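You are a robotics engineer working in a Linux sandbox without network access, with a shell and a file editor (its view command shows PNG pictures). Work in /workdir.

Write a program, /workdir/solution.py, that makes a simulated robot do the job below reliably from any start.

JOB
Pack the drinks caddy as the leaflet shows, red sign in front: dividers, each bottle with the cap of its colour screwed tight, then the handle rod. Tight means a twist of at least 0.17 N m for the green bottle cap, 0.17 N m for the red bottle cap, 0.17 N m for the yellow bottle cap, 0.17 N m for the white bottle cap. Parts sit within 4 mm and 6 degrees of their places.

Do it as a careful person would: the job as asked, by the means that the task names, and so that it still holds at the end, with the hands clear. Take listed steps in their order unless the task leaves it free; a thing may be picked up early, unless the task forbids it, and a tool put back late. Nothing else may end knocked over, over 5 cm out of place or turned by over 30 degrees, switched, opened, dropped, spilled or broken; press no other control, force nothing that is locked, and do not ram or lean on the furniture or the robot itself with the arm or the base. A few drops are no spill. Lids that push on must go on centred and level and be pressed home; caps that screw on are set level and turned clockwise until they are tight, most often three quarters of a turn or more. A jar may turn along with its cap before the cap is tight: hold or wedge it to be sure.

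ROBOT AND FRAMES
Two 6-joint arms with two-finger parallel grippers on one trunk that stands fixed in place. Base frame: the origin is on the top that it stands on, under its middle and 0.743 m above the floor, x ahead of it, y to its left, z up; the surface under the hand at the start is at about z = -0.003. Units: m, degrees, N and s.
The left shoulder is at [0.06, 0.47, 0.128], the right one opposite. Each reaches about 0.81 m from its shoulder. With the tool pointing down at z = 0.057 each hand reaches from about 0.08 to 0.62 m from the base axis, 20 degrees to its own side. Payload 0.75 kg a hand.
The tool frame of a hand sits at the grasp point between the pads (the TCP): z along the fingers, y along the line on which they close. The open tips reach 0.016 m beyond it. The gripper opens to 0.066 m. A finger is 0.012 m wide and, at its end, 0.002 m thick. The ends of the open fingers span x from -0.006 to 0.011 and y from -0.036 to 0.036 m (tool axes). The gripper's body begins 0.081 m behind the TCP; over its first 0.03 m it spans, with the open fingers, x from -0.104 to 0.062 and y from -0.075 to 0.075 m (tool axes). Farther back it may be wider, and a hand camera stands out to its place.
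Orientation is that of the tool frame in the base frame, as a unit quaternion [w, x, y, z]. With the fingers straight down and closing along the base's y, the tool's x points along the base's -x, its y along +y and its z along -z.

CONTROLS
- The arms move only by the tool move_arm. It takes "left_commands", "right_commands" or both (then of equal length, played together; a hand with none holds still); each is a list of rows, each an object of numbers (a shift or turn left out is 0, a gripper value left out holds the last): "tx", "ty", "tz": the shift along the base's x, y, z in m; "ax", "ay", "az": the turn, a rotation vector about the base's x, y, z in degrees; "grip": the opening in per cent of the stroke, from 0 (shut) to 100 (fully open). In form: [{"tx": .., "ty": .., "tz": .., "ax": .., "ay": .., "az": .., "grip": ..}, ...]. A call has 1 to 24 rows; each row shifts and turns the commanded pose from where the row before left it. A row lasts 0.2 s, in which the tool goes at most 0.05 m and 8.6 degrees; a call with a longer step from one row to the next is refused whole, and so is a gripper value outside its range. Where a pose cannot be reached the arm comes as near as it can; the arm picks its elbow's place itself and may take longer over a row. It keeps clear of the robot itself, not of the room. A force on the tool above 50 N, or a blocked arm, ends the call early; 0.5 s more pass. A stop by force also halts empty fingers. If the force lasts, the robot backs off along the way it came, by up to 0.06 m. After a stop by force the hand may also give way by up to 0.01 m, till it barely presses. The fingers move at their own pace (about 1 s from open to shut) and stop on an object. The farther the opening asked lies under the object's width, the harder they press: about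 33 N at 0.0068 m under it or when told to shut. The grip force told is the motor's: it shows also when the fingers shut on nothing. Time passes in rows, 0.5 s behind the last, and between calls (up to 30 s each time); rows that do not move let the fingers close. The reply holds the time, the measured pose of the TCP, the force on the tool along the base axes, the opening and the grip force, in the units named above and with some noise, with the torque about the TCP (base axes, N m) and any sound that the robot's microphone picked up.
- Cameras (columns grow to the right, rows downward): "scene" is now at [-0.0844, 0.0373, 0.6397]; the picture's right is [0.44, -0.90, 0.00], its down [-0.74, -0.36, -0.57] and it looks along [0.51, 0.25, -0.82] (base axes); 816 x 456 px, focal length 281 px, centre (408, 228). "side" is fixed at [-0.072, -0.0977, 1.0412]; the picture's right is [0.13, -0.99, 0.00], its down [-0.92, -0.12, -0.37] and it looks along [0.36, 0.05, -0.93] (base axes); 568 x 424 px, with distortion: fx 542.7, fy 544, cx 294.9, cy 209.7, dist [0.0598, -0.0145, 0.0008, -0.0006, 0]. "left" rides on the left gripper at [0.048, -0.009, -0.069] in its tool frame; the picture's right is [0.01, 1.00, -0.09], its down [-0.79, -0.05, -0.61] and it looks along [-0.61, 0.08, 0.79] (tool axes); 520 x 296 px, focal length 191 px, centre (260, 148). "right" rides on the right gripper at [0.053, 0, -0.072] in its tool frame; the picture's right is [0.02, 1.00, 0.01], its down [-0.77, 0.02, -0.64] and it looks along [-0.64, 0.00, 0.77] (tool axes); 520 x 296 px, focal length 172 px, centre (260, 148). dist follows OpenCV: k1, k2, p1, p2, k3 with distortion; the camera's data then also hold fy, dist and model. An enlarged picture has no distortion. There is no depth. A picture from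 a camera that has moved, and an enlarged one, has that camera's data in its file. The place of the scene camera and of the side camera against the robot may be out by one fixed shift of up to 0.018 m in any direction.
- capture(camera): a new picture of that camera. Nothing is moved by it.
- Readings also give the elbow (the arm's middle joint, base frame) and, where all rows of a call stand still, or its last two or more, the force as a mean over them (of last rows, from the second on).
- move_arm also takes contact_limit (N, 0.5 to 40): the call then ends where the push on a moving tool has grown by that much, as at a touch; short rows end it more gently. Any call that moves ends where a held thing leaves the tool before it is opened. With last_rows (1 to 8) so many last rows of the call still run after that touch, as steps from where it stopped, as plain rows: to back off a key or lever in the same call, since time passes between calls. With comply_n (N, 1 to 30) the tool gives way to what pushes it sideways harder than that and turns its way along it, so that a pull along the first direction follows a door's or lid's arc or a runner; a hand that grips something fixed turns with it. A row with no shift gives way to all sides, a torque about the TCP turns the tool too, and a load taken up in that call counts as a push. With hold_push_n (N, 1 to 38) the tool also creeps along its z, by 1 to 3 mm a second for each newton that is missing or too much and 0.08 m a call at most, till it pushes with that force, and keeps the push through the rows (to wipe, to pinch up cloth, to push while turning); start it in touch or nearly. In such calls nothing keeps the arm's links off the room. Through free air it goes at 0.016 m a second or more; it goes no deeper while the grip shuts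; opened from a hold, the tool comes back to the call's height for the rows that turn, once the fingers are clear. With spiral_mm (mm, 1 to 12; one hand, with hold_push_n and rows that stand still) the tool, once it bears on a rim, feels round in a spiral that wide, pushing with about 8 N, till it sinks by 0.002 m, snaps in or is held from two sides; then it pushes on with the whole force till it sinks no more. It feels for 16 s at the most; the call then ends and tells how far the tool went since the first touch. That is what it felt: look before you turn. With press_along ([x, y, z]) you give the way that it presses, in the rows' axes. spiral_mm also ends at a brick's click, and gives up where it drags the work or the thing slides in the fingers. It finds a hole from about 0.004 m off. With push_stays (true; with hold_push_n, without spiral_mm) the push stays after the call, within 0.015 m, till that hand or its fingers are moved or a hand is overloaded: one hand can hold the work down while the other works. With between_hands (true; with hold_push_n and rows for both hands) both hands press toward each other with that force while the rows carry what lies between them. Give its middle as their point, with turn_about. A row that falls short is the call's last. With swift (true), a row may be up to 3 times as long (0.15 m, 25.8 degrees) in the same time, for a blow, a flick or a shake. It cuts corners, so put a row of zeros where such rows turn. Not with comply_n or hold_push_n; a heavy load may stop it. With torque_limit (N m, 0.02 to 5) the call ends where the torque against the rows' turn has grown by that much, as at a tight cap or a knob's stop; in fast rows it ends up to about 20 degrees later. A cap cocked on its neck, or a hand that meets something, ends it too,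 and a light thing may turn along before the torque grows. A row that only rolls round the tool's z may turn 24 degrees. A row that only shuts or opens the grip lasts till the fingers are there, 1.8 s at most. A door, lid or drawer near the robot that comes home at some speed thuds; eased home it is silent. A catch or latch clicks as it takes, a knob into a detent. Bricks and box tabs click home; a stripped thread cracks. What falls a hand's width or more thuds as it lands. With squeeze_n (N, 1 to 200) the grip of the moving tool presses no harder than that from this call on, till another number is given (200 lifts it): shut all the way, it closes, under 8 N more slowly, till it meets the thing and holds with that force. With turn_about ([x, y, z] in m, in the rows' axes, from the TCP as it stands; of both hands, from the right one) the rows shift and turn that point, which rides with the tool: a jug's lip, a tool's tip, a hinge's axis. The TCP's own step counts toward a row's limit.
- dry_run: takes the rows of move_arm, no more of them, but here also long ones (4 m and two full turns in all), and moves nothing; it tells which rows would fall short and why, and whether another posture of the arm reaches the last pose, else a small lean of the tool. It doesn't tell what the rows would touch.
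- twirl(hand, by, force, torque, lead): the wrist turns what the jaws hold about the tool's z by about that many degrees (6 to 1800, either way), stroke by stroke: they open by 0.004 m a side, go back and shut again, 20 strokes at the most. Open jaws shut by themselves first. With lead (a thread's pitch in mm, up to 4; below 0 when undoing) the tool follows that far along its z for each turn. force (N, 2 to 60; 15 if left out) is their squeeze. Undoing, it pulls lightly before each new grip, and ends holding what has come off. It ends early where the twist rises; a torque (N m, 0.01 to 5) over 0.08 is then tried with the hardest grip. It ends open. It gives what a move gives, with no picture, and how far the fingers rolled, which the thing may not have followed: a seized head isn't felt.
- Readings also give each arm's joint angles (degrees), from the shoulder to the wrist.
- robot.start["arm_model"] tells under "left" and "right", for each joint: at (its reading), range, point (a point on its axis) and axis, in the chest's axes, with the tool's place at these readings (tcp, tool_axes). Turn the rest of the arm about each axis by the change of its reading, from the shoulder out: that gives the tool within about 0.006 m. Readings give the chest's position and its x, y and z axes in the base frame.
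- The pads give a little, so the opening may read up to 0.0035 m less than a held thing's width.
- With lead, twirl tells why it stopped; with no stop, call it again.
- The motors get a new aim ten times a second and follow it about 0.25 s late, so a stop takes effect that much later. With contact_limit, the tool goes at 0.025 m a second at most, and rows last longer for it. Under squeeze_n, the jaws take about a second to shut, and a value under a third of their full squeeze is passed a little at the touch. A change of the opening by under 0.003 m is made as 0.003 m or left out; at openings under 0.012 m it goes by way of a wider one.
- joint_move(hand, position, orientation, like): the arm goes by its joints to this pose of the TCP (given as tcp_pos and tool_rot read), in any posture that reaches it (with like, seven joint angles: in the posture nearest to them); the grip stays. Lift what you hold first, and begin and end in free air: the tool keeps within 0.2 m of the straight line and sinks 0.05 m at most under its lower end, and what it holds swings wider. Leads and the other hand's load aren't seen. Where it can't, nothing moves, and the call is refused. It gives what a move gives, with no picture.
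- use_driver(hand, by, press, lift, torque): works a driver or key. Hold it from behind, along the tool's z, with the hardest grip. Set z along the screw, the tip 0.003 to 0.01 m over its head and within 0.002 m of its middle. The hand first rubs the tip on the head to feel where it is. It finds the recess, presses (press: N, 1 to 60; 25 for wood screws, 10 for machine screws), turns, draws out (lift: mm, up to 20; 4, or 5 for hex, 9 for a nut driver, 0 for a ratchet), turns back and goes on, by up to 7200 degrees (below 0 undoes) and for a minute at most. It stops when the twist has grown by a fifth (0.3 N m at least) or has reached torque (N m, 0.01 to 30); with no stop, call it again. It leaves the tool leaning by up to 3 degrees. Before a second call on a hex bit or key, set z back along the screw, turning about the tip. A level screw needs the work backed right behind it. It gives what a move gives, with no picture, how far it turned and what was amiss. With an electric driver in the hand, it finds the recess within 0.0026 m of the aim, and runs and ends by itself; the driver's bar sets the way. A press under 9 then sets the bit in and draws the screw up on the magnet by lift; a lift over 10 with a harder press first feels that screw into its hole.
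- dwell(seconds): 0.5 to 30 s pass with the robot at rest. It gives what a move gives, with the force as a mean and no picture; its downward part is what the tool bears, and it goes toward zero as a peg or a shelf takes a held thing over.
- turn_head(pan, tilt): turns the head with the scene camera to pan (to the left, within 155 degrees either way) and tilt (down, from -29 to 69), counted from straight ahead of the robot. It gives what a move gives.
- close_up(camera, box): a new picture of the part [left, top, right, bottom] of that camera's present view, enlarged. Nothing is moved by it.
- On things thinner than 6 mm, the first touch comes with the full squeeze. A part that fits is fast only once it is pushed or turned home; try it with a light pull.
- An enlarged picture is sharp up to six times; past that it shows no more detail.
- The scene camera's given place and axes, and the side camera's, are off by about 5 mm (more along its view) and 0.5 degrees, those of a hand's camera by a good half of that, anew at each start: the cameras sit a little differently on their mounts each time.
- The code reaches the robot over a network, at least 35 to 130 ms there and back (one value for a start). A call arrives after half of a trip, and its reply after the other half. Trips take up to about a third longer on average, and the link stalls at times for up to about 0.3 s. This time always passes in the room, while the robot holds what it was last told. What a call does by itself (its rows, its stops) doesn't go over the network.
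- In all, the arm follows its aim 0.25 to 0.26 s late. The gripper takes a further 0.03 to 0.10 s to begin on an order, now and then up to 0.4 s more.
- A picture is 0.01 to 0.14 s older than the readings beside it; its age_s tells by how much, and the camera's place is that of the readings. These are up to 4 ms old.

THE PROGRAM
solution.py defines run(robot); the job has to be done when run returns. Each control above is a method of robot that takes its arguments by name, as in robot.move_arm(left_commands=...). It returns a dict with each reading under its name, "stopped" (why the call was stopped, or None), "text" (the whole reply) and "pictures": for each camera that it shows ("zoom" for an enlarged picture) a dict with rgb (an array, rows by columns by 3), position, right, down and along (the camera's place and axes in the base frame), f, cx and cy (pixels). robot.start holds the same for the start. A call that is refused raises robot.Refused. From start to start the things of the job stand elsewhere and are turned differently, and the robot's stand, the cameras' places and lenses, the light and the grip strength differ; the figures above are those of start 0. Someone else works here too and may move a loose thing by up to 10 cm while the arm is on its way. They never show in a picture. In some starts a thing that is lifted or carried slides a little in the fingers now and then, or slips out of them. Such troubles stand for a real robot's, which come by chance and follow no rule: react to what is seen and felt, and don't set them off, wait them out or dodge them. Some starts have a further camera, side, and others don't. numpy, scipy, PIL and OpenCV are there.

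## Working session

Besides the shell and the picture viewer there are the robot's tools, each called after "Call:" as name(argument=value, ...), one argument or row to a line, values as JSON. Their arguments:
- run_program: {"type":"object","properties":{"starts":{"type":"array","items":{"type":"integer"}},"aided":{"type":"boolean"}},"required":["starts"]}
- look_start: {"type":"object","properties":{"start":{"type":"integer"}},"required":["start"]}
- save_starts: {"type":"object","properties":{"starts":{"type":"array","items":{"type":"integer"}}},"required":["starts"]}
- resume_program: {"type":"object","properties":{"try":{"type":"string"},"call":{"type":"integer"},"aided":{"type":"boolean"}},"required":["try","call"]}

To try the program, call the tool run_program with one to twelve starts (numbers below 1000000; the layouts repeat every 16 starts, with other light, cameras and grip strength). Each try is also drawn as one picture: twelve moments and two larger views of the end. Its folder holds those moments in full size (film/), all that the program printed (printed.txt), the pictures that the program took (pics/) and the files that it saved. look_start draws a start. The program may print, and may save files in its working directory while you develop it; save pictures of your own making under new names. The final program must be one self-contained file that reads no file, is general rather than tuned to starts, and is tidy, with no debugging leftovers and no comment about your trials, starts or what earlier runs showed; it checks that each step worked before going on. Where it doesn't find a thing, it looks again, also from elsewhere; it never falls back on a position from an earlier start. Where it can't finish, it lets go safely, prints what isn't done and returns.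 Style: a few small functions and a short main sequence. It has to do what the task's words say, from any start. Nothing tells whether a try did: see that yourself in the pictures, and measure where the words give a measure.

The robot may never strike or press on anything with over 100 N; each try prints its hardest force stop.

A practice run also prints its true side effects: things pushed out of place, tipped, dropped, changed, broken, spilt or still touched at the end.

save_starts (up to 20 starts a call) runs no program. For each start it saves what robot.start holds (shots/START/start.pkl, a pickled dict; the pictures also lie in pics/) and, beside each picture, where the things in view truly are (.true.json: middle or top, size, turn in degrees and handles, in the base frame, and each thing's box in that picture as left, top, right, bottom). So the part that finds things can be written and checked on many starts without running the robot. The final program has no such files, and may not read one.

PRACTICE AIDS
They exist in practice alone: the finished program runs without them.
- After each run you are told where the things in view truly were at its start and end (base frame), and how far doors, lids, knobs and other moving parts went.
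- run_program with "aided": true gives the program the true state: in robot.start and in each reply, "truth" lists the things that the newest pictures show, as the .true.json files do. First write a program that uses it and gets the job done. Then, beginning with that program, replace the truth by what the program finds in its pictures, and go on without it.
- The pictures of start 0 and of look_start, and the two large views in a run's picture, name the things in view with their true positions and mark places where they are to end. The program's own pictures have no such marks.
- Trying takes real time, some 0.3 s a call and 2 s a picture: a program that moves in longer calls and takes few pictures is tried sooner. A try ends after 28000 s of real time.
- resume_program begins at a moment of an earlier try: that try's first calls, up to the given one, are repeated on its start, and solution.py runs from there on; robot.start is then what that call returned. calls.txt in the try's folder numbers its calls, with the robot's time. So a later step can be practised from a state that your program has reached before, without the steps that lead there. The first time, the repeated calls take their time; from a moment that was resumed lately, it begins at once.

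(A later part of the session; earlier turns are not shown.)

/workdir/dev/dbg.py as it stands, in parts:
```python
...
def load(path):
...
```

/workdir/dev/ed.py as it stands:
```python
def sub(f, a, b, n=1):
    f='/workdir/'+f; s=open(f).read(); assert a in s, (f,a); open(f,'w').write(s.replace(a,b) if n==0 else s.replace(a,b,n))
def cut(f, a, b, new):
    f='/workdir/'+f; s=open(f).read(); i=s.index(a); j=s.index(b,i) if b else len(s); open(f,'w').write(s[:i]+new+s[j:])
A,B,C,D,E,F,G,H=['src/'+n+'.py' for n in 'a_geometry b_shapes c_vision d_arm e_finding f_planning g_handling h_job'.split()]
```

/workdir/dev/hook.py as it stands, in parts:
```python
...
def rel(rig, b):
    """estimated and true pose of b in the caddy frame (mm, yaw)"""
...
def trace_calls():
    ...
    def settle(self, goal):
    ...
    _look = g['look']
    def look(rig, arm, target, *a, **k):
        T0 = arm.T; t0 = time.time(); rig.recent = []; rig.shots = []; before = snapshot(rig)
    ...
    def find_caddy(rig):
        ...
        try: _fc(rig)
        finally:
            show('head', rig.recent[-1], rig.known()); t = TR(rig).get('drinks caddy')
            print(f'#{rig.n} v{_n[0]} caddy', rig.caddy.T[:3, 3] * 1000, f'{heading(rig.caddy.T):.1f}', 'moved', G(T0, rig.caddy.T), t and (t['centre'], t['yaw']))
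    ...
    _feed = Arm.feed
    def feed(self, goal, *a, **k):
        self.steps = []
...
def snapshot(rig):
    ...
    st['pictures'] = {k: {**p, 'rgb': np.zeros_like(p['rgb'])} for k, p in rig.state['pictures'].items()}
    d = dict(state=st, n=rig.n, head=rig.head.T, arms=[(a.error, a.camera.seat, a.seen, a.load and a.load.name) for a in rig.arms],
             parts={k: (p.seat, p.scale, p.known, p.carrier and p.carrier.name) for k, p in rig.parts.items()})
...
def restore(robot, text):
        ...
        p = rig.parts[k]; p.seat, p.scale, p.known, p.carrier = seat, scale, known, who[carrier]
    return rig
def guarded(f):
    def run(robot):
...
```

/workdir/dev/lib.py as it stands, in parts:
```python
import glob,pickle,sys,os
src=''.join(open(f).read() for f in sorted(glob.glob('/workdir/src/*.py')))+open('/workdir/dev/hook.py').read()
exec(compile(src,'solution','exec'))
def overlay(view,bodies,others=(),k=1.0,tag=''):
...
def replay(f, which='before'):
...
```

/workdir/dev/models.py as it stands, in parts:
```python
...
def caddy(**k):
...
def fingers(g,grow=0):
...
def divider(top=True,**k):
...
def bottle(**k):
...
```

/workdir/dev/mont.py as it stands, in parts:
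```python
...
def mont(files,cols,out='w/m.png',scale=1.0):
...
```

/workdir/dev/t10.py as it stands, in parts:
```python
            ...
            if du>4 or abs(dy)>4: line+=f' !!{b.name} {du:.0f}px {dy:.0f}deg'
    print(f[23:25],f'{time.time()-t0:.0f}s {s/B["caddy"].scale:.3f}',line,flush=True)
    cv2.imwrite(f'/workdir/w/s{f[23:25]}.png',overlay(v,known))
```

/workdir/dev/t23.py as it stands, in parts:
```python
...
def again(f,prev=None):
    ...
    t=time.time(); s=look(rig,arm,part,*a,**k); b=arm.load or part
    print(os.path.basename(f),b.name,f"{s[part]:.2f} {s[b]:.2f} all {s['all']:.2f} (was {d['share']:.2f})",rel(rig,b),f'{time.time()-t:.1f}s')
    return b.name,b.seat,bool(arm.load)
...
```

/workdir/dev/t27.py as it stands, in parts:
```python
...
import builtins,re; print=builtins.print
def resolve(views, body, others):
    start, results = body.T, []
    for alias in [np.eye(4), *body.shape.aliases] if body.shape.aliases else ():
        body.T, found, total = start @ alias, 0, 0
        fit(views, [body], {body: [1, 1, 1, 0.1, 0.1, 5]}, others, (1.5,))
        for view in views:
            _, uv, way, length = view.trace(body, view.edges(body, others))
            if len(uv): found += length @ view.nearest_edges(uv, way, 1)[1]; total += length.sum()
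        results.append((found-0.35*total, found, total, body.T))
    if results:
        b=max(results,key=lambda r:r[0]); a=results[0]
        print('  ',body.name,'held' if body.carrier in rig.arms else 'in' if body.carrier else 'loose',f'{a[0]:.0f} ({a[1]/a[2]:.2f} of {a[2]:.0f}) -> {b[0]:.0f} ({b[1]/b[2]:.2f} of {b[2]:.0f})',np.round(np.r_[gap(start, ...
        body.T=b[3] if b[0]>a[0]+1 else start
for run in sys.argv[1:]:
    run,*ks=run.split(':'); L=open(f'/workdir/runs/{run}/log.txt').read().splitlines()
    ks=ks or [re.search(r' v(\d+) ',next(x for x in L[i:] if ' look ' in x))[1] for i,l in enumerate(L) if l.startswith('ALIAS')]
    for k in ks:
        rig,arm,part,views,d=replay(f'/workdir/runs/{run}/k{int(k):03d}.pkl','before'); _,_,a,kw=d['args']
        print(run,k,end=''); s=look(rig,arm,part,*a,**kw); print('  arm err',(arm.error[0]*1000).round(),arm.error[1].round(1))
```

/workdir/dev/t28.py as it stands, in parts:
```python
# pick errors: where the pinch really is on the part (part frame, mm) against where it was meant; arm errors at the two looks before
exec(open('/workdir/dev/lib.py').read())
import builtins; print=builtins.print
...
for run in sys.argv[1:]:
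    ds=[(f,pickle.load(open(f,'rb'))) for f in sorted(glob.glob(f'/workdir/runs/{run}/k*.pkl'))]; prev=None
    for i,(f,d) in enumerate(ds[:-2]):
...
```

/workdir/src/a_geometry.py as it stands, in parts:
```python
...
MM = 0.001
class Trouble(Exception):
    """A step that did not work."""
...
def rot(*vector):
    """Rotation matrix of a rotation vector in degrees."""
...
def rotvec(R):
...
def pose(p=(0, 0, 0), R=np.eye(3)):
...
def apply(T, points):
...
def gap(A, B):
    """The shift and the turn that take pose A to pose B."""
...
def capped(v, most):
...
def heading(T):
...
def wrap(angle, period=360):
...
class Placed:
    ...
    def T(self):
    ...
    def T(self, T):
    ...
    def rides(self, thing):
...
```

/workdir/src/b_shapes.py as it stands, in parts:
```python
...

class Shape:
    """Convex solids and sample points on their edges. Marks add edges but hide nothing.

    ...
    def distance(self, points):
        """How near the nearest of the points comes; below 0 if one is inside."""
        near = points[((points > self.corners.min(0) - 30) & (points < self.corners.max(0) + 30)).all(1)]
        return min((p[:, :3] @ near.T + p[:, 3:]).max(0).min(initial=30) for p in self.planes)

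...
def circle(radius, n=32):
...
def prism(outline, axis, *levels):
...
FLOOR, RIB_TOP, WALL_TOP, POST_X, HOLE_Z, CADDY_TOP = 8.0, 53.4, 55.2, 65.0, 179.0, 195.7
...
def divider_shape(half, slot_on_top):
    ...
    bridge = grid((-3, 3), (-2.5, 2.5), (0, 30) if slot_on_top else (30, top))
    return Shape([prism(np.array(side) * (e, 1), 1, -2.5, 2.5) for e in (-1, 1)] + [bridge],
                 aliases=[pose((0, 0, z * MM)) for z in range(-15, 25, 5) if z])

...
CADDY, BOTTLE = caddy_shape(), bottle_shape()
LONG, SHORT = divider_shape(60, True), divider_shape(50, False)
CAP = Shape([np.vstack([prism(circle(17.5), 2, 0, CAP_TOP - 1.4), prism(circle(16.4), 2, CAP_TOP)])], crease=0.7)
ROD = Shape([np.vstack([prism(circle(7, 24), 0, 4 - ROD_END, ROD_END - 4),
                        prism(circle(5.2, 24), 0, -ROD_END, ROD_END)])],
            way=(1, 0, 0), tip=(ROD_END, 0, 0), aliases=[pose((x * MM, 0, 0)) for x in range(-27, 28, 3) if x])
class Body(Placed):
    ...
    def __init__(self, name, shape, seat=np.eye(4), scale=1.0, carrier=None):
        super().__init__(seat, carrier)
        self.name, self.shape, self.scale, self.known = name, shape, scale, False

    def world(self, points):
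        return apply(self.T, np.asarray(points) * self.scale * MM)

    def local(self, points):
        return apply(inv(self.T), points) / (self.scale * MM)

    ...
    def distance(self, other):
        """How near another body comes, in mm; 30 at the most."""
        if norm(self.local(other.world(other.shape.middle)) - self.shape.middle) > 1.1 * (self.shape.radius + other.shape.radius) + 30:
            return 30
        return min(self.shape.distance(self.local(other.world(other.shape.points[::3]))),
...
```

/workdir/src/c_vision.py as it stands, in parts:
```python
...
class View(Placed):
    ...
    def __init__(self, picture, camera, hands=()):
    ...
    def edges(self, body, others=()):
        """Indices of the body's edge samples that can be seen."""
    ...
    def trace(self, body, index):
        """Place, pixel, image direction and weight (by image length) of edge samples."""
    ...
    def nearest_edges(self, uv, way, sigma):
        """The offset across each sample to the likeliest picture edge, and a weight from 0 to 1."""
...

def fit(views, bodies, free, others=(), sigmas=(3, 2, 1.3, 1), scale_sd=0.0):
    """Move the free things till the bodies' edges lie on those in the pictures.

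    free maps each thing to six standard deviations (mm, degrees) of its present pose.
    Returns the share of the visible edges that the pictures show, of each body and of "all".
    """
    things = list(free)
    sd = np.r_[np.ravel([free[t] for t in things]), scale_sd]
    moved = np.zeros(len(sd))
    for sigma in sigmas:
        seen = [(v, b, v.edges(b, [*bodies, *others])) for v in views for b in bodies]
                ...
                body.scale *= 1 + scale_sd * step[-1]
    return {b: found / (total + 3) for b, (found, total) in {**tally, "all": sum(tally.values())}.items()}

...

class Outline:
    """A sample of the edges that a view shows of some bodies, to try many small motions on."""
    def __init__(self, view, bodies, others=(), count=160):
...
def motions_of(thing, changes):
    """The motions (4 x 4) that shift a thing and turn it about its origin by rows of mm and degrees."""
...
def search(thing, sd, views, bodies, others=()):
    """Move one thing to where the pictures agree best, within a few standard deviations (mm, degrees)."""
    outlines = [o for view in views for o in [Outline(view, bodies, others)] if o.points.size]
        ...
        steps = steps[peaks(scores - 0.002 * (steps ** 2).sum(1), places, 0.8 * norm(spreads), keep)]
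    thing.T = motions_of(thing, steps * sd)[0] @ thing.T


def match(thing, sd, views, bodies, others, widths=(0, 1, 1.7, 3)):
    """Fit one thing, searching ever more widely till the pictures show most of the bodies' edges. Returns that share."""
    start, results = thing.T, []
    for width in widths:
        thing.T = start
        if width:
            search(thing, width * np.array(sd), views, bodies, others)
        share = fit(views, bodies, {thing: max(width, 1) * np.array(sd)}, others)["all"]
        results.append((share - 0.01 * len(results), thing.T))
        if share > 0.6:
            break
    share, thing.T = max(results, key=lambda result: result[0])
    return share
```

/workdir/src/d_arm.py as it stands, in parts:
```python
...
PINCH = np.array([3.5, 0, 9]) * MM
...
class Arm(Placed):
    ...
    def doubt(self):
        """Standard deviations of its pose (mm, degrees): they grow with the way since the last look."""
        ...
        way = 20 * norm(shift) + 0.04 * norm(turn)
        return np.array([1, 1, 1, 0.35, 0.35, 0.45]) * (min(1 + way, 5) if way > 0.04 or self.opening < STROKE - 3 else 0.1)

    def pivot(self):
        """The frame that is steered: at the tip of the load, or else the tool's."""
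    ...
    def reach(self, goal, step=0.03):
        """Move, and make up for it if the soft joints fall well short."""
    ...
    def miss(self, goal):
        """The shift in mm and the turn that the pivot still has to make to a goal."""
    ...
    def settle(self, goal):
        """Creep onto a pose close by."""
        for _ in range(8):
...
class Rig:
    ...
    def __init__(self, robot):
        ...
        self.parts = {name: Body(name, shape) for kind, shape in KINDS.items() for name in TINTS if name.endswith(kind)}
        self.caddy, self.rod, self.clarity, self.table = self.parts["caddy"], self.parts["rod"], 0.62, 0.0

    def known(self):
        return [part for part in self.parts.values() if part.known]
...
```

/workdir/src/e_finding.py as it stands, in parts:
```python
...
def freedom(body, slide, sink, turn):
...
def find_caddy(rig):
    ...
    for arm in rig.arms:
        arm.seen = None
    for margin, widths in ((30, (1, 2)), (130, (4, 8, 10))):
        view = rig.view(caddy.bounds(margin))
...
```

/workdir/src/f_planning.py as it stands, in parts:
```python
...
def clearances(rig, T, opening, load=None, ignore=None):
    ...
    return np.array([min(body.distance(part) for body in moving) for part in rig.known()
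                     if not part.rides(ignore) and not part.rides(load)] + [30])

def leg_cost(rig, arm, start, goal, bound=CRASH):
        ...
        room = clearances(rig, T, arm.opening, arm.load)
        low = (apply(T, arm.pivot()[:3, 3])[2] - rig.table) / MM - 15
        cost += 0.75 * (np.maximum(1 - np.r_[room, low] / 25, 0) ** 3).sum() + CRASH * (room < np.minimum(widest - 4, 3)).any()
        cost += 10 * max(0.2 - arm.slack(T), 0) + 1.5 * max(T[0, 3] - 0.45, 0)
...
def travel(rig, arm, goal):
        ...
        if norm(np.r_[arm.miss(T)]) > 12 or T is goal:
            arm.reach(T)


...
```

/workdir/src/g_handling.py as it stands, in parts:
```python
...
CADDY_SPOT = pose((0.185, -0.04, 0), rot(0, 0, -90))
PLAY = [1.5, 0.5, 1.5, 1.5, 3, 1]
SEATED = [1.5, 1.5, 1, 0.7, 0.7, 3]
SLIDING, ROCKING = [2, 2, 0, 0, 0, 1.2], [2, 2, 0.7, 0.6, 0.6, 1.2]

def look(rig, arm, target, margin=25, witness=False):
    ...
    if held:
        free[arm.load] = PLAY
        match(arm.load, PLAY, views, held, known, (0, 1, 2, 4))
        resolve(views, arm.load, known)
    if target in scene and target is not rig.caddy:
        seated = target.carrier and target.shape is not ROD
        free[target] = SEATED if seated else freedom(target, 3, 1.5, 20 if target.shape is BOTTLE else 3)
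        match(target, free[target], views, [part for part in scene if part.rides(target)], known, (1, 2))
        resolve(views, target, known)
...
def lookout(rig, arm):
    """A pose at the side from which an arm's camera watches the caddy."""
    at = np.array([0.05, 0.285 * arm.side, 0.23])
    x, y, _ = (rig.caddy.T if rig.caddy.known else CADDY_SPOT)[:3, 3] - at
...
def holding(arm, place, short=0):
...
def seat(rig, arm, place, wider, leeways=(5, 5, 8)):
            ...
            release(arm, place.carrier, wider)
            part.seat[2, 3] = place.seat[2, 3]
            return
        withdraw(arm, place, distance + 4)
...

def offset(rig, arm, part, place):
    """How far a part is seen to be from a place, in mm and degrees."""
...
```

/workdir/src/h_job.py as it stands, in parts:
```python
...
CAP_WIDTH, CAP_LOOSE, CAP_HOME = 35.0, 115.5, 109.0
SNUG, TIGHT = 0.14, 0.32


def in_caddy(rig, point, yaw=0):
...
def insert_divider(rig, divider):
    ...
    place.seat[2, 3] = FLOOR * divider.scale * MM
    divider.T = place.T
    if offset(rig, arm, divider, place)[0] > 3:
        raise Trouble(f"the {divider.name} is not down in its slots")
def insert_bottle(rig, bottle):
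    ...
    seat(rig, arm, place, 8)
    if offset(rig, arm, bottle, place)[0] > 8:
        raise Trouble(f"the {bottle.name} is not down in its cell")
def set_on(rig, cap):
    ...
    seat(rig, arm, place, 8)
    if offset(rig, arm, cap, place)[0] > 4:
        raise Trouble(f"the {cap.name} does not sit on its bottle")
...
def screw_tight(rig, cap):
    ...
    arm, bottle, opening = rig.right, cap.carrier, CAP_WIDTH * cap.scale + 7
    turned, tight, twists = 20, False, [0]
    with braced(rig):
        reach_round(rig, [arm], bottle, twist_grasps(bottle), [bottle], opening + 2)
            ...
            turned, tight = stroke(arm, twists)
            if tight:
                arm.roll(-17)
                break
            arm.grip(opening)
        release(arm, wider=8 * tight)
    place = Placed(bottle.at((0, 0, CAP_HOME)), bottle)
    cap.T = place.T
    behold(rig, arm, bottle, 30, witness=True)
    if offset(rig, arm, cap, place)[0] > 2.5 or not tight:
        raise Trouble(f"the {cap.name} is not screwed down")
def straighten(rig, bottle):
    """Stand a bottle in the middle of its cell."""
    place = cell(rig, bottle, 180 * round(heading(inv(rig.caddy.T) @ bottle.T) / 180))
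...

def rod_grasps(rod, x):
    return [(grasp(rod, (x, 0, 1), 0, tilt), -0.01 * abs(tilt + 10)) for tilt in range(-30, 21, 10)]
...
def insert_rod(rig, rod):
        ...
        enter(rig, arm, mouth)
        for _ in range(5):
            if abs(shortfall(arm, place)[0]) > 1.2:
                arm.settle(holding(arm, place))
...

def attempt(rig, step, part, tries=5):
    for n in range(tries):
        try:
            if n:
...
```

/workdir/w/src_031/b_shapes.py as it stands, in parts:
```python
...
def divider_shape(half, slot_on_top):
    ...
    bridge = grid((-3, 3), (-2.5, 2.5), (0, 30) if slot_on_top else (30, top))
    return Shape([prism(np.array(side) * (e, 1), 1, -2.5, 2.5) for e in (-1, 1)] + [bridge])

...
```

```bash
cd /workdir && cp -r src w/src_032 && python3 - <<'E'
exec(open('/workdir/dev/ed.py').read())
# shapes
sub(B,'class Shape:','ROOMY = 45\n\n\nclass Shape:')
sub(B,'self.corners.min(0) - 30) & (points < self.corners.max(0) + 30)','self.corners.min(0) - ROOMY) & (points < self.corners.max(0) + ROOMY)')
sub(B,'min(initial=30)','min(initial=ROOMY)')
sub(B,'in mm; 30 at the most."""','in mm, up to what counts as roomy."""')
sub(B,'other.shape.radius) + 30:\n            return 30','other.shape.radius) + ROOMY:\n            return ROOMY')
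sub(B,''' + [bridge],
                 aliases=[pose((0, 0, z * MM)) for z in range(-15, 25, 5) if z])''',' + [bridge])')
sub(B,'''name, shape, scale, False
''','''name, shape, scale, False
        self.aliases, self.height = shape.aliases, None

    def stand(self, height):
        """Take it to rest upright on its carrier, at that height."""
        self.height, self.seat = height, pose((*self.seat[:2, 3], height), rot(0, 0, heading(self.seat)))
''')
# vision
sub(C,'sigmas=(3, 2, 1.3, 1), scale_sd=0.0):','sigmas=(3, 2, 1.3, 1), scale_sd=0.0, moved=()):')
sub(C,'''of its present pose.
    Returns the share of the visible edges that the pictures show, of each body and of "all".
''','''of its pose; moved tells by how many it has left that already.
    Returns the share of the visible edges that the pictures show, of each body with its riders and of "all".
''')
sub(C,'    moved = np.zeros(len(sd))\n','    moved = np.pad(moved, (0, len(sd) - len(moved)))\n')
sub(C,'''    return {b: found / (total + 3) for b, (found, total) in {**tally, "all": sum(tally.values())}.items()}''',
'''    sums = {key: sum(tally[b] for b in bodies if key == "all" or b.rides(key)) for key in [*bodies, "all"]}
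    return {key: found / (total + 3) for key, (found, total) in sums.items()}''')
cut(C,'    start, results = body.T, []\n    for alias','class Outline','''    def tally(T):
        body.T, found, total = T, 0, 1
        fit(views, [body], {body: [1, 1, 1, 0.1, 0.1, 5]}, others, (1.5,))
        for view in views:
            _, uv, way, length = view.trace(body, view.edges(body, others))
            if len(uv):
                found, total = found + length @ view.nearest_edges(uv, way, 1)[1], total + length.sum()
        return found, total, body.T

    if body.aliases:
        start = body.T
        usual = max(np.divide(*tally(start)[:2]), 0.35)
        gains = [(found - usual * total, T) for found, total, T in (tally(start @ alias) for alias in body.aliases)]
        body.T = max([(1.2, start), *gains], key=lambda gain: gain[0])[1]


''')
sub(C,'within a few standard deviations (mm, degrees)."""','within a few standard deviations (mm, degrees). Returns how many."""')
sub(C,'    thing.T = motions_of(thing, steps * sd)[0] @ thing.T\n','    thing.T = motions_of(thing, steps * sd)[0] @ thing.T\n    return steps[0]\n')
cut(C,'def match(',None,'''def match(thing, sd, views, bodies, others, widths=(0, 1, 1.7, 3)):
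    """Fit one thing, searching ever more widely till the pictures show most of the bodies' edges. Returns that share.

    A fit counts less the farther it lies from the expected pose.
    """
    start, frame, results = thing.T, thing.frame(), []
    for width in widths:
        thing.T = start
        moved = search(thing, width * np.array(sd), views, bodies, others) if width else ()
        share = fit(views, bodies, {thing: max(width, 1) * np.array(sd)}, others, moved=moved)["all"]
        change = inv(frame) @ thing.T @ inv(start) @ frame
        surprise = norm(np.r_[change[:3, 3] / MM, rotvec(change)] / np.maximum(sd, 0.1))
        results.append((share - min(0.002 * surprise ** 2, 0.1), share, thing.T))
        if results[-1][0] > 0.58:
            break
    _, share, thing.T = max(results, key=lambda result: result[0])
    return share


''')
# arm
sub(D,'np.array([1, 1, 1, 0.35, 0.35, 0.45]) * (min(1 + way, 5)','np.array([1, 1, 1, 0.33, 0.33, 0.33]) * (min(1 + way, 4)')
cut(D,'        """Creep onto a pose close by."""','    def feed','''        """Creep onto a pose close by. The joints stick and slip, so what counts as there widens with each step."""
        for n in range(16):
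            shift, turn = self.miss(goal)
            if max(norm(shift * (1, 1, 0.6)), norm(turn)) < 0.6 + 0.08 * n:
                break
            self.shift(capped(0.6 * shift, 3), 0.6 * turn)

''')
sub(E,'        arm.seen = None\n','        arm.seen = np.eye(4)\n')
# planning
sub(F,'rides(load)] + [30])','rides(load)] + [ROOMY])')
sub(F,'''        low = (apply(T, arm.pivot()[:3, 3])[2] - rig.table) / MM - 15
''','''        low = (apply(T, arm.pivot()[:3, 3])[2] - rig.table) / MM - 5
''')
sub(F,'np.r_[room, low] / 25, 0)','np.r_[room, low] / ROOMY, 0)')
sub(F,'            arm.reach(T)\n','            arm.reach(T, 0.02 if arm.load else 0.03)\n')
# handling
sub(G,'''PLAY = [1.5, 0.5, 1.5, 1.5, 3, 1]
SEATED = [1.5, 1.5, 1, 0.7, 0.7, 3]
''','''SEATED = [2, 2, 1.2, 0.3, 0.3, 3]
''')
sub(G,'def look(','''def play(load):
    """Standard deviations of a load's pose in the fingers. A divider lies flat on the pads."""
    if load.shape not in (LONG, SHORT):
        return [1.5, 0.5, 1.5, 1.5, 3, 1]
    turn = np.degrees(np.cross(load.seat[:3, 1], (0, np.sign(load.seat[1, 1]), 0)))
    load.seat = pose(PINCH, rot(turn)) @ pose(-PINCH) @ load.seat
    return [1.5, 0.3, 1.5, 0.3, 3, 0.3]


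def look(''')
sub(G,'''        free[arm.load] = PLAY
        match(arm.load, PLAY, views''','''        free[arm.load] = play(arm.load)
        match(arm.load, free[arm.load], views''')
sub(G,'''        seated = target.carrier and target.shape is not ROD
        free[target] = SEATED if seated else freedom(target, 3, 1.5, 20 if target.shape is BOTTLE else 3)
''','''        free[target] = freedom(target, 3, 1, 20 if target.shape is BOTTLE else 3)
        if target.carrier and target.height:
            free[target] = SEATED
            target.stand(target.height)
''')
sub(G,'            part.seat[2, 3] = place.seat[2, 3]\n','            part.aliases = ()\n            part.stand(place.seat[2, 3])\n')
cut(G,'def offset(',None,'''def align(rig, arm, place):
    """Hold the load at a place, as exactly as the cameras can tell."""
    for _ in range(4):
        arm.settle(holding(arm, place))
        behold(rig, arm, rig.caddy, 10, witness=True)
        if norm(arm.miss(holding(arm, place))[0][:2]) < 1.4:
            break


def offset(rig, arm, part, place):
    """How far a part is seen to be from a place: sideways and upward in mm, and turned in degrees."""
    behold(rig, arm, part, 30, witness=True)
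    shift = gap(place.T, part.T)[0] / MM
    return np.array([norm(shift[:2]), shift[2], abs(wrap(heading(part.T) - heading(place.T), 180))])


''')
# job
sub(H,'''    divider.T = place.T
    if offset(rig, arm, divider, place)[0] > 3:''','''    divider.T, divider.height, divider.aliases = place.T, place.seat[2, 3], STUCK
    if any(offset(rig, arm, divider, place) > (4, 4, 5)):''')
sub(H,'SNUG, TIGHT = 0.14, 0.32\n','SNUG, TIGHT = 0.14, 0.32\nSTUCK = [pose((0, 0, z * MM)) for z in range(9, 30, 5)]\n')
sub(H,'    if offset(rig, arm, bottle, place)[0] > 8:','    if any(offset(rig, arm, bottle, place) > (8, 6, 20)):')
sub(H,'    if offset(rig, arm, cap, place)[0] > 4:','    if any(offset(rig, arm, cap, place) > (6, 7, 90)):')
sub(H,'    turned, tight, twists = 20, False, [0]\n','    turned, total, tight, twists = 20, 0, False, [0]\n')
sub(H,'            if tight:\n','            total += turned\n            if tight:\n')
sub(H,'release(arm, wider=8 * tight)','release(arm, wider=12 if tight else 5)')
sub(H,'''    cap.T = place.T
    behold(rig, arm, bottle, 30, witness=True)
    if offset(rig, arm, cap, place)[0] > 2.5 or not tight:''','''    cap.T, cap.height = place.T, place.seat[2, 3]
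    if not tight or total < 450 and offset(rig, arm, cap, place)[1] > 4:''')
cut(H,'    """Stand a bottle in the middle of its cell."""','def rod_grasps','''    """Stand a bottle in the middle of its cell. It is lifted just off the floor for that."""
    arm, place = rig.right, cell(rig, bottle, 180 * round(heading(bottle.seat) / 180))
    for tolerance in (2, 2.4, 2.8, 3.2, 3.6):
        if all(offset(rig, arm, bottle, place) < (tolerance, 6, 1.5 * tolerance)):
            return
        pick(rig, [arm], bottle, twist_grasps(bottle), [bottle], CAP_WIDTH, 12)
        try:
            align(rig, arm, above(place, arm.origin.seat[2, 3] - place.seat[2, 3] + 3 * MM))
        finally:
            release(arm, rig.caddy, 14)
    raise Trouble(f"the {bottle.name} stands askew")


''')
cut(H,'        for _ in range(5):\n            if abs(shortfall','    finally:\n        release(arm, rig.caddy)','        align(rig, arm, place)\n')
sub('dev/hook.py',"    d = dict(state=st, n=rig.n,","    d = dict(state=st, n=rig.n, more=(rig.table, rig.clarity, getattr(rig, 'behind', 0), {k: (p.height, p.aliases) for k, p in rig.parts.items()}),")
sub('dev/hook.py',"    return rig\n","""    if 'more' in d:
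        rig.table, rig.clarity, rig.behind, m = d['more']
        for k, p in rig.parts.items(): p.height, p.aliases = m[k]
    else:
        rig.table = rig.caddy.T[2, 3] * (not rig.caddy.carrier)
        for p in rig.parts.values():
            if p.carrier in rig.parts.values() and p.shape is not ROD: p.aliases, p.height = (), p.seat[2, 3] if p.shape is CAP else FLOOR * p.scale * MM
    return rig
""")
# lookouts behind
sub(D,'''self.parts["rod"], 0.62, 0.0
''','''self.parts["rod"], 0.62, 0.0
        self.behind = False
''')
sub(G,'''watches the caddy."""
    at = np.array([0.05, 0.285 * arm.side, 0.23])''','''watches the caddy. The posts hide its back row from the front."""
    at = np.array([0.32 if rig.behind else 0.05, 0.285 * arm.side, 0.23])''')
sub(H,'''tries=5):
''','''tries=5):
    rig.behind = CELLS.get(part.name.split()[0], (0, 0))[1] > 0 and step is not screw_tight
''')
E
cat > dev/t29.py <<'E'
# replay all looks of runs with the present code; compare with what was recorded
exec(open('/workdir/dev/lib.py').read())
import builtins; print=builtins.print
F=lambda v:','.join(f'{x:.0f}' for x in v)
for run in sys.argv[1:]:
    run,*ks=run.split(':'); n=0; t0=time.time()
    for f in [f'/workdir/runs/{run}/k{int(k):03d}.pkl' for k in ks] or sorted(glob.glob(f'/workdir/runs/{run}/k*.pkl')):
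        rig,arm,part,views,d=replay(f,'before'); _,_,a,kw=d['args']
        if not ks and arm.doubt()[0]<1.7: continue
        r2,arm2,part2,_,_=replay(f,'after'); e0=arm.error.copy(); s=look(rig,arm,part,*a,**kw); n+=1
        sh,tu=gap(inv(part2.T)@arm2.T,inv(part.T)@arm.T)
        if ks or norm(sh)>0.003 or abs(s['all']-d['share'])>0.04:
            print(run[-1],f[-7:-4],part.name,f"all {d['share']:.2f}->{s['all']:.2f} part {s[part]:.2f}",'rel',F(sh*1000),F(tu),'arm',*(F(e[0]*1000)+'/'+F(e[1]) for e in (e0,arm2.error,arm.error)))
    print(run,n,f'{time.time()-t0:.0f}s')
E
export OMP_NUM_THREADS=1; (python3 dev/t29.py 032_start3 032_start1 > w/m1.txt 2>&1 & python3 dev/t29.py 032_start0 032_start2 > w/m2.txt 2>&1; wait; cat w/m1.txt w/m2.txt | cut -c1-200)
```

```text
3 004 caddy all 0.27->0.27 part 0.17 rel 1,-4,-3 1,0,-0 arm 1,-15,-2/-3,2,-2 9,-19,1/-2,4,-1 5,-19,-2/-1,3,-1
3 039 short divider all 0.54->0.53 part 0.75 rel 3,-0,13 0,-0,0 arm 3,7,-1/1,5,3 6,11,-3/-1,5,4 6,10,-2/-1,5,4
3 055 green bottle all 0.61->0.58 part 0.65 rel 1,-4,-0 2,1,-4 arm 0,-16,-3/-2,1,-2 7,-20,-11/1,3,-1 7,-17,-12/-1,2,-2
3 131 green cap all 0.61->0.55 part 0.54 rel 0,2,-2 -5,-1,-1 arm 10,0,-11/-0,8,3 9,0,-9/4,8,5 9,2,-12/-0,7,3
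3 159 red cap all 0.59->0.59 part 0.52 rel 2,2,-1 -2,2,-1 arm 6,8,-3/1,5,4 5,10,-3/0,5,3 5,10,-3/0,5,3
3 175 yellow cap all 0.58->0.58 part 0.59 rel 3,1,-1 -1,2,-1 arm 1,7,0/1,4,4 2,7,1/1,4,3 2,7,1/1,4,3
3 176 white cap all 0.57->0.55 part 0.31 rel -2,-6,13 4,-3,0 arm 2,7,1/1,4,3 10,11,-12/-4,8,4 6,6,-2/0,5,5
3 181 white bottle all 0.61->0.61 part 0.63 rel 6,-1,0 0,2,-1 arm 5,9,-1/0,5,2 5,9,-2/-0,6,3 4,8,-2/-0,6,3
3 189 white cap all 0.59->0.58 part 0.46 rel 1,4,0 3,2,-14 arm 5,7,-1/0,6,3 4,8,-1/0,6,3 4,8,-1/0,6,3
3 192 white cap all 0.58->0.58 part 0.59 rel 3,-2,1 3,2,-6 arm 4,8,-1/0,6,3 2,8,1/0,5,2 2,8,1/0,5,2
3 206 white cap all 0.57->0.56 part 0.40 rel -7,2,-8 -1,-4,-6 arm 3,7,0/1,4,2 3,9,0/0,5,2 4,9,0/0,5,2
3 209 white cap all 0.57->0.57 part 0.59 rel -2,6,-5 -2,-4,-7 arm 3,9,0/0,5,2 4,4,8/2,5,0 4,3,8/2,4,0
3 211 white cap all 0.54->0.54 part 0.56 rel -4,4,-1 -4,-5,-8 arm 4,4,8/2,5,0 4,5,3/1,5,1 4,5,3/1,5,1
3 217 white bottle all 0.59->0.58 part 0.36 rel 3,-4,6 3,1,-1 arm 5,9,0/0,5,1 5,8,2/0,5,1 5,8,2/0,5,1
3 226 white bottle all 0.61->0.58 part 0.32 rel -5,-1,-1 -2,-2,-3 arm 5,7,2/1,5,0 4,9,0/-1,4,1 4,9,1/-1,4,1
3 351 yellow bottle all 0.63->0.63 part 0.61 rel -1,1,-3 -0,-0,-0 arm -1,-12,-1/-1,3,-1 -1,-17,-5/-2,1,-2 -1,-17,-5/-2,1,-2
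3 353 yellow bottle all 0.58->0.58 part 0.58 rel -1,-5,-0 3,-1,4 arm -1,-17,-5/-2,1,-2 1,-15,-1/-1,2,-1 2,-15,-1/-1,2,-1
3 392 yellow bottle all 0.63->0.63 part 0.62 rel -3,-4,-1 -0,-0,1 arm 2,-16,-1/-1,2,-2 -1,-17,-5/-2,1,-2 -0,-17,-5/-2,1,-2
3 394 yellow bottle all 0.59->0.59 part 0.58 rel -1,-5,-1 3,-1,2 arm -1,-17,-5/-2,1,-2 2,-15,-0/-1,3,-1 2,-15,-0/-1,3,-1
3 453 yellow bottle all 0.63->0.63 part 0.59 rel -0,-3,-1 2,-1,1 arm 2,-16,-1/-1,2,-2 2,-16,-0/-1,2,-1 2,-16,-0/-1,2,-1
3 467 white bottle all 0.59->0.59 part 0.57 rel 4,9,0 -2,1,62 arm 2,-15,-1/-1,3,-1 1,-16,-3/-2,2,-2 1,-16,-3/-2,2,-2
3 470 white bottle all 0.64->0.64 part 0.71 rel 17,23,-8 -3,0,-5 arm 2,-15,-1/-1,3,-1 -1,-17,-6/-2,1,-2 -1,-17,-6/-2,1,-2
032_start3 142 169s
1 007 caddy all 0.63->0.62 part 0.63 rel -1,6,-3 -0,-0,-1 arm -3,1,-1/-2,2,1 1,-2,2/-1,-0,1 6,0,-1/-2,0,1
1 113 yellow bottle all 0.67->0.67 part 0.63 rel 3,-2,-2 2,2,1 arm 2,-1,2/2,-0,1 3,-1,2/2,0,1 3,-1,2/2,0,1
1 131 white bottle all 0.65->0.65 part 0.58 rel -1,3,0 -2,-1,0 arm 2,0,-2/2,1,1 2,-0,-3/2,0,1 2,-0,-3/2,0,1
1 132 green cap all 0.68->0.66 part 0.56 rel -3,1,6 -0,-0,0 arm -5,-7,1/-1,1,1 2,-7,1/-1,0,1 2,-7,1/-1,0,1
1 162 yellow cap all 0.79->0.77 part 0.65 rel -1,1,3 -1,-0,-0 arm 2,-5,3/-2,1,1 0,-10,1/-0,0,2 0,-9,1/-1,-0,1
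1 178 white cap all 0.78->0.71 part 0.71 rel -1,-2,0 1,-1,-1 arm 1,-6,1/-1,0,1 4,-5,-0/-2,0,1 4,-8,-2/-1,-1,0
1 179 white cap all 0.59->0.70 part 0.70 rel -3,4,5 -0,-0,0 arm 4,-5,-0/-2,0,1 3,-5,1/-2,-0,1 3,-5,1/-2,-0,1
1 215 yellow bottle all 0.67->0.68 part 0.67 rel -4,-3,-4 1,-2,1 arm 2,0,0/2,1,1 2,-1,2/3,1,1 2,-1,1/3,1,1
1 217 yellow bottle all 0.68->0.68 part 0.67 rel -3,-2,-3 2,-2,2 arm 2,-1,2/3,1,1 2,-0,1/3,1,1 1,-0,1/3,1,1
1 279 white bottle all 0.31->0.32 part 0.43 rel 13,-15,-1 1,2,2 arm 5,2,1/2,1,4 -5,-11,-2/1,-1,1 -4,-11,-1/2,-0,2
1 281 caddy all 0.52->0.51 part 0.51 rel -0,-4,-0 1,-0,-1 arm 5,2,1/2,1,4 4,3,0/1,1,1 2,7,-0/-1,0,-0
1 288 caddy all 0.50->0.50 part 0.50 rel 0,-4,-0 1,0,-1 arm 3,1,0/1,1,2 2,1,0/1,1,1 1,5,0/0,0,-0
032_start1 84 64s
0 012 long divider all 0.70->0.69 part 0.68 rel 1,1,15 -0,0,-0 arm -2,6,0/3,-1,-1 -2,6,1/3,-1,-1 -2,6,0/3,-1,-1
0 037 short divider all 0.74->0.72 part 0.74 rel 2,1,15 -1,-0,0 arm 0,2,-3/2,-2,-0 -2,4,2/2,-2,-1 -2,3,1/3,-2,-1
0 115 caddy all 0.60->0.64 part 0.64 rel 14,3,6 -2,-2,3 arm 1,30,-4/4,-2,12 -10,19,-10/3,-5,1 -7,5,-4/1,-3,4
0 165 yellow bottle all 0.57->0.66 part 0.71 rel 4,-1,2 -2,1,8 arm 1,-8,-3/-1,2,-0 8,-0,-0/3,3,2 -0,1,6/1,1,1
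0 217 red cap all 0.70->0.66 part 0.70 rel -3,1,0 -0,-2,2 arm 0,1,-2/2,-3,1 -2,3,-4/3,-1,-1 -7,5,-4/3,-3,0
0 260 white cap all 0.69->0.69 part 0.63 rel -3,-0,1 -1,-2,-4 arm -3,3,-7/2,-2,0 -3,1,-6/3,-2,0 -3,1,-6/3,-2,0
0 294 white bottle all 0.62->0.62 part 0.52 rel 2,-4,2 2,1,-3 arm -5,-3,3/2,3,-0 -6,-2,-0/1,3,-0 -6,-2,0/1,3,-0
0 365 white bottle all 0.66->0.65 part 0.62 rel 4,-2,4 0,1,-5 arm -3,-2,3/1,3,1 -2,-2,-0/1,3,0 -2,-3,-0/1,3,0
0 377 rod all 0.90->0.91 part 0.91 rel -0,5,-0 -4,0,0 arm 4,-2,4/1,-2,0 2,6,-3/4,-2,-2 3,8,-4/3,-2,-2
0 406 rod all 0.68->0.68 part 0.74 rel 0,3,0 -5,0,0 arm -1,0,-3/2,-2,0 -2,1,-4/2,-2,-0 -2,1,-4/2,-2,-0
0 420 rod all 0.68->0.68 part 0.66 rel 13,0,-1 -0,-1,-0 arm -2,1,-5/2,-1,-0 -1,2,-5/1,-2,-0 -1,1,-4/1,-2,-0
032_start0 107 78s
2 036 long divider all 0.70->0.71 part 0.71 rel 1,1,5 -0,0,0 arm -4,-1,-1/1,-0,1 -4,-1,1/1,-0,1 -4,-1,1/1,-0,1
2 098 red bottle all 0.54->0.51 part 0.54 rel -7,0,10 -0,-0,-0 arm -2,-7,-1/-2,-0,-2 0,-13,2/-2,3,-2 0,-13,3/-2,2,-2
2 116 yellow bottle all 0.52->0.54 part 0.52 rel -2,1,2 0,-1,-2 arm -2,-8,1/-2,-0,-2 7,-5,-4/-3,4,-2 4,-6,-3/-3,3,-2
2 153 green cap all 0.58->0.57 part 0.59 rel -2,1,3 0,-0,0 arm 1,-5,-2/1,-1,2 0,-2,-9/0,2,2 -0,-2,-9/0,1,2
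2 167 red cap all 0.64->0.62 part 0.56 rel -1,-2,4 2,1,0 arm -4,-1,-1/1,-1,1 1,2,-1/-0,1,1 1,-1,0/1,2,1
2 181 yellow cap all 0.72->0.68 part 0.51 rel -4,1,8 -0,0,0 arm -3,-1,-2/1,0,2 -3,-1,-0/0,0,2 -3,-1,-0/0,0,2
2 197 white cap all 0.68->0.67 part 0.63 rel 0,0,3 0,-0,0 arm -6,-0,-1/1,0,2 -5,-4,-3/-0,1,2 -6,-4,-3/-0,1,2
2 243 yellow bottle all 0.66->0.65 part 0.60 rel 2,1,-5 -0,-2,5 arm -3,-9,-1/-1,-0,-2 -4,-9,-1/-1,0,-1 -4,-9,-1/-1,-0,-1
2 276 rod all 0.90->0.90 part 0.90 rel -0,-6,1 4,0,-0 arm -1,-4,-3/1,-1,2 2,-1,-13/1,-1,1 2,-1,-11/1,-1,1
2 303 rod all 0.71->0.71 part 0.75 rel -0,-3,-0 2,-0,-0 arm -3,-4,-1/1,1,1 -3,-3,-2/1,1,2 -3,-3,-2/1,1,2
2 319 rod all 0.70->0.69 part 0.79 rel 15,-1,-0 1,0,-0 arm -3,-1,-2/1,1,1 -4,-1,-1/0,1,1 -4,-1,-1/0,1,1
032_start2 95 70s
```

```bash
cd /workdir && python3 - <<'E'
exec(open('/workdir/dev/ed.py').read())
cut(C,'def resolve(','class Outline','''def resolve(views, body, others):
    """Of the poses in which a body looks much the same, take one that clearly has more edges seen and fewer missed."""
    def tally(T):
        body.T, found, total = T, 0, 1
        fit(views, [body], {body: [1, 1, 1, 0.1, 0.1, 5]}, others, (1.5,))
        for view in views:
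            _, uv, way, length = view.trace(body, view.edges(body, others))
            if len(uv):
                found, total = found + length @ view.nearest_edges(uv, way, 1)[1], total + length.sum()
        return found, total, body.T

    if body.aliases:
        start = body.T
        found, total, _ = tally(start)
        gains = [(min(f - found / total * t, f - found - 0.35 * (t - total)), T)
                 for f, t, T in (tally(start @ alias) for alias in body.aliases)]
        body.T = max([(1.2, start), *gains], key=lambda gain: gain[0])[1]


''')
sub(G,'freedom(target, 3, 1, 20','freedom(target, 3, 2, 20')
E
cat > dev/t30.py <<'E'
# overlay of replayed looks with the present code: run:k:k ...
exec(open('/workdir/dev/lib.py').read())
import builtins; ims=[]
for run in sys.argv[2:]:
    run,*ks=run.split(':')
    for k in ks:
        rig,arm,part,views,d=replay(f'/workdir/runs/{run}/k{int(k):03d}.pkl','before'); _,_,a,kw=d['args']; s=look(rig,arm,part,*a,**kw); b=arm.load or part
        builtins.print(k,b.name,f'{s[b]:.2f}',' '.join(rel(rig,b).split()),(arm.error[0]*1000).round(),arm.error[1].round(1))
        for v in views[:1+bool(kw.get('witness') or a[1:2]==(True,))]:
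            f=f'/workdir/w/o{len(ims)}.png'; cv2.imwrite(f,overlay(v,rig.known(),k=1.5 if v.size[0]<600 else 1,tag=k)); ims.append(f)
os.system(f'python3 /workdir/dev/mont.py 2 {sys.argv[1]} '+' '.join(ims))
E
python3 dev/t30.py 0.9 032_start3:176:177 032_start0:420 032_start2:319
```

```text
176 white cap 0.66 est [-120.05 138.9 27.65 88.86] true [-121.64 136.14 20. 89. ] tilt 0 [ 6.  6. -2.] [0.5 4.8 4.8]
177 white cap 0.59 est [-120.78 140. 16.55 88.86] true [-121.64 136.14 20. 89. ] tilt 0 [ 11.  11. -11.] [-3.1  7.5  5.1]
420 rod 0.68 est [ 0.94 0.38 180.67 -0.16] true [ 1. -0.02 180. 0. ] tilt 16 [-1.  1. -4.] [ 1.5 -1.7 -0.3]
319 rod 0.76 est [ 0.03 0.32 177.81 -0.16] true [ 0. 0. 180. 0.] tilt 1 [-4. -1. -1.] [0.3 0.9 1.2]
```

View /workdir/w/m.png

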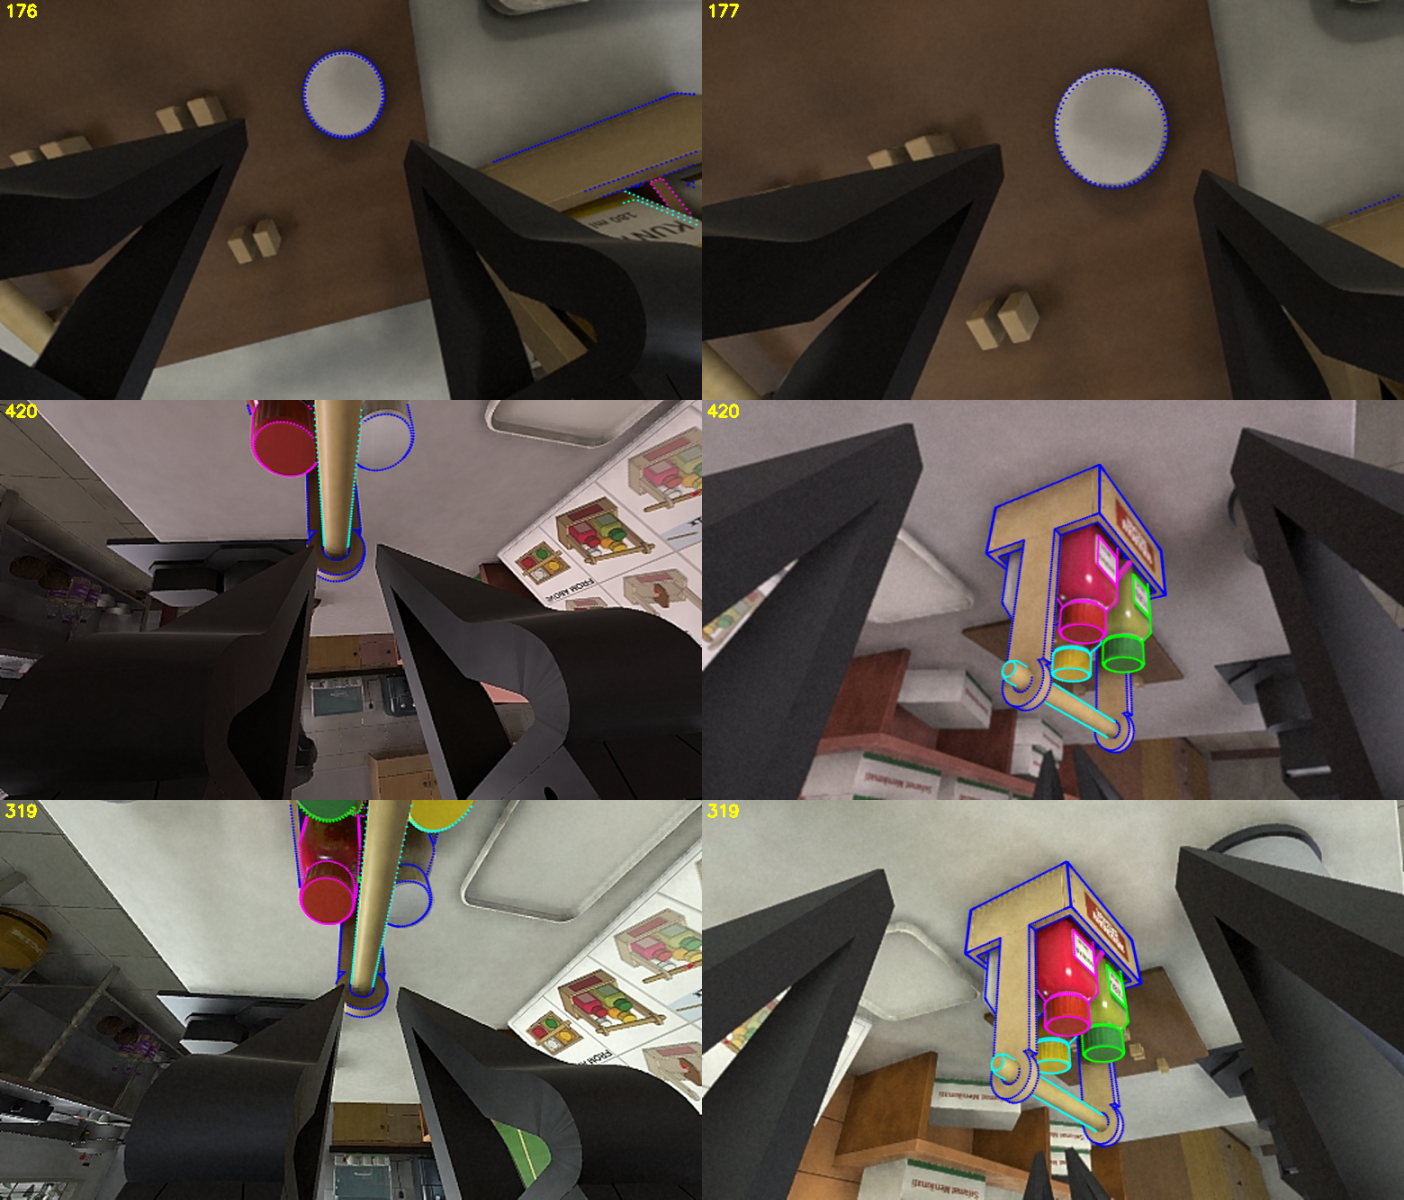

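```bash
cd /workdir && cat > dev/t31.py <<'E'
# cap model: error of the cap's pose relative to the caddy after replayed looks
exec(open('/workdir/dev/lib.py').read())
import builtins; print=builtins.print
r,top=map(float,sys.argv[1:3])
if r: CAP.__init__([prism(circle(r),2,0,top)],crease=0.7)
out={}
for run in range(4):
    for f in sorted(glob.glob(f'/workdir/runs/032_start{run}/k*.pkl')):
        d=pickle.load(open(f,'rb')); b=pickle.loads(zlib.decompress(base64.b64decode(d['before']))); l=[a[3] for a in b['arms'] if a[3]]
        if 'cap' not in (l[0] if l else d['args'][1]): continue
        rig,arm,part,views,d=replay(f,'before'); _,_,a,kw=d['args']; s=look(rig,arm,part,*a,**kw); b=arm.load or part
        t=rel(rig,b).replace('[',' ').replace(']',' ').split()
        if len(t)>6: out.setdefault('held' if l else 'on' if b.carrier else f'loose{a[0]}',[]).append([*(np.float64(t[1:4])-np.float64(t[6:9])),s[b]])
for k,v in out.items(): v=np.array(v); print(r,top,k,len(v),'mean',v.mean(0).round(2),'sd',v.std(0).round(2))
E
export OMP_NUM_THREADS=1; (python3 dev/t31.py 0 0 > w/m1.txt 2>&1 & python3 dev/t31.py 17.5 17.1 > w/m2.txt 2>&1; wait; cat w/m1.txt w/m2.txt | cut -c1-200)
```

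```text
0.0 0.0 loose80 16 mean [ 0.69  0.98 -0.21  0.68] sd [1.14 2.27 3.99 0.05]
0.0 0.0 loose35 16 mean [ 0.29  0.63 -0.32  0.64] sd [1.65 2.66 3.7  0.06]
0.0 0.0 held 101 mean [-0.44  0.27 -0.14  0.71] sd [0.96 0.72 1.65 0.06]
0.0 0.0 on 38 mean [-0.39  0.05  1.77  0.62] sd [1.07 1.3  3.56 0.08]
17.5 17.1 loose80 16 mean [ 0.74  0.96 -1.64  0.81] sd [1.11 2.26 3.63 0.05]
17.5 17.1 loose35 16 mean [ 0.67  1.11 -1.82  0.84] sd [1.14 2.35 3.62 0.06]
17.5 17.1 held 101 mean [-0.45  0.31 -0.78  0.67] sd [1.06 0.71 1.86 0.05]
17.5 17.1 on 38 mean [-0.39  0.08  0.96  0.65] sd [0.95 1.01 3.43 0.08]
```

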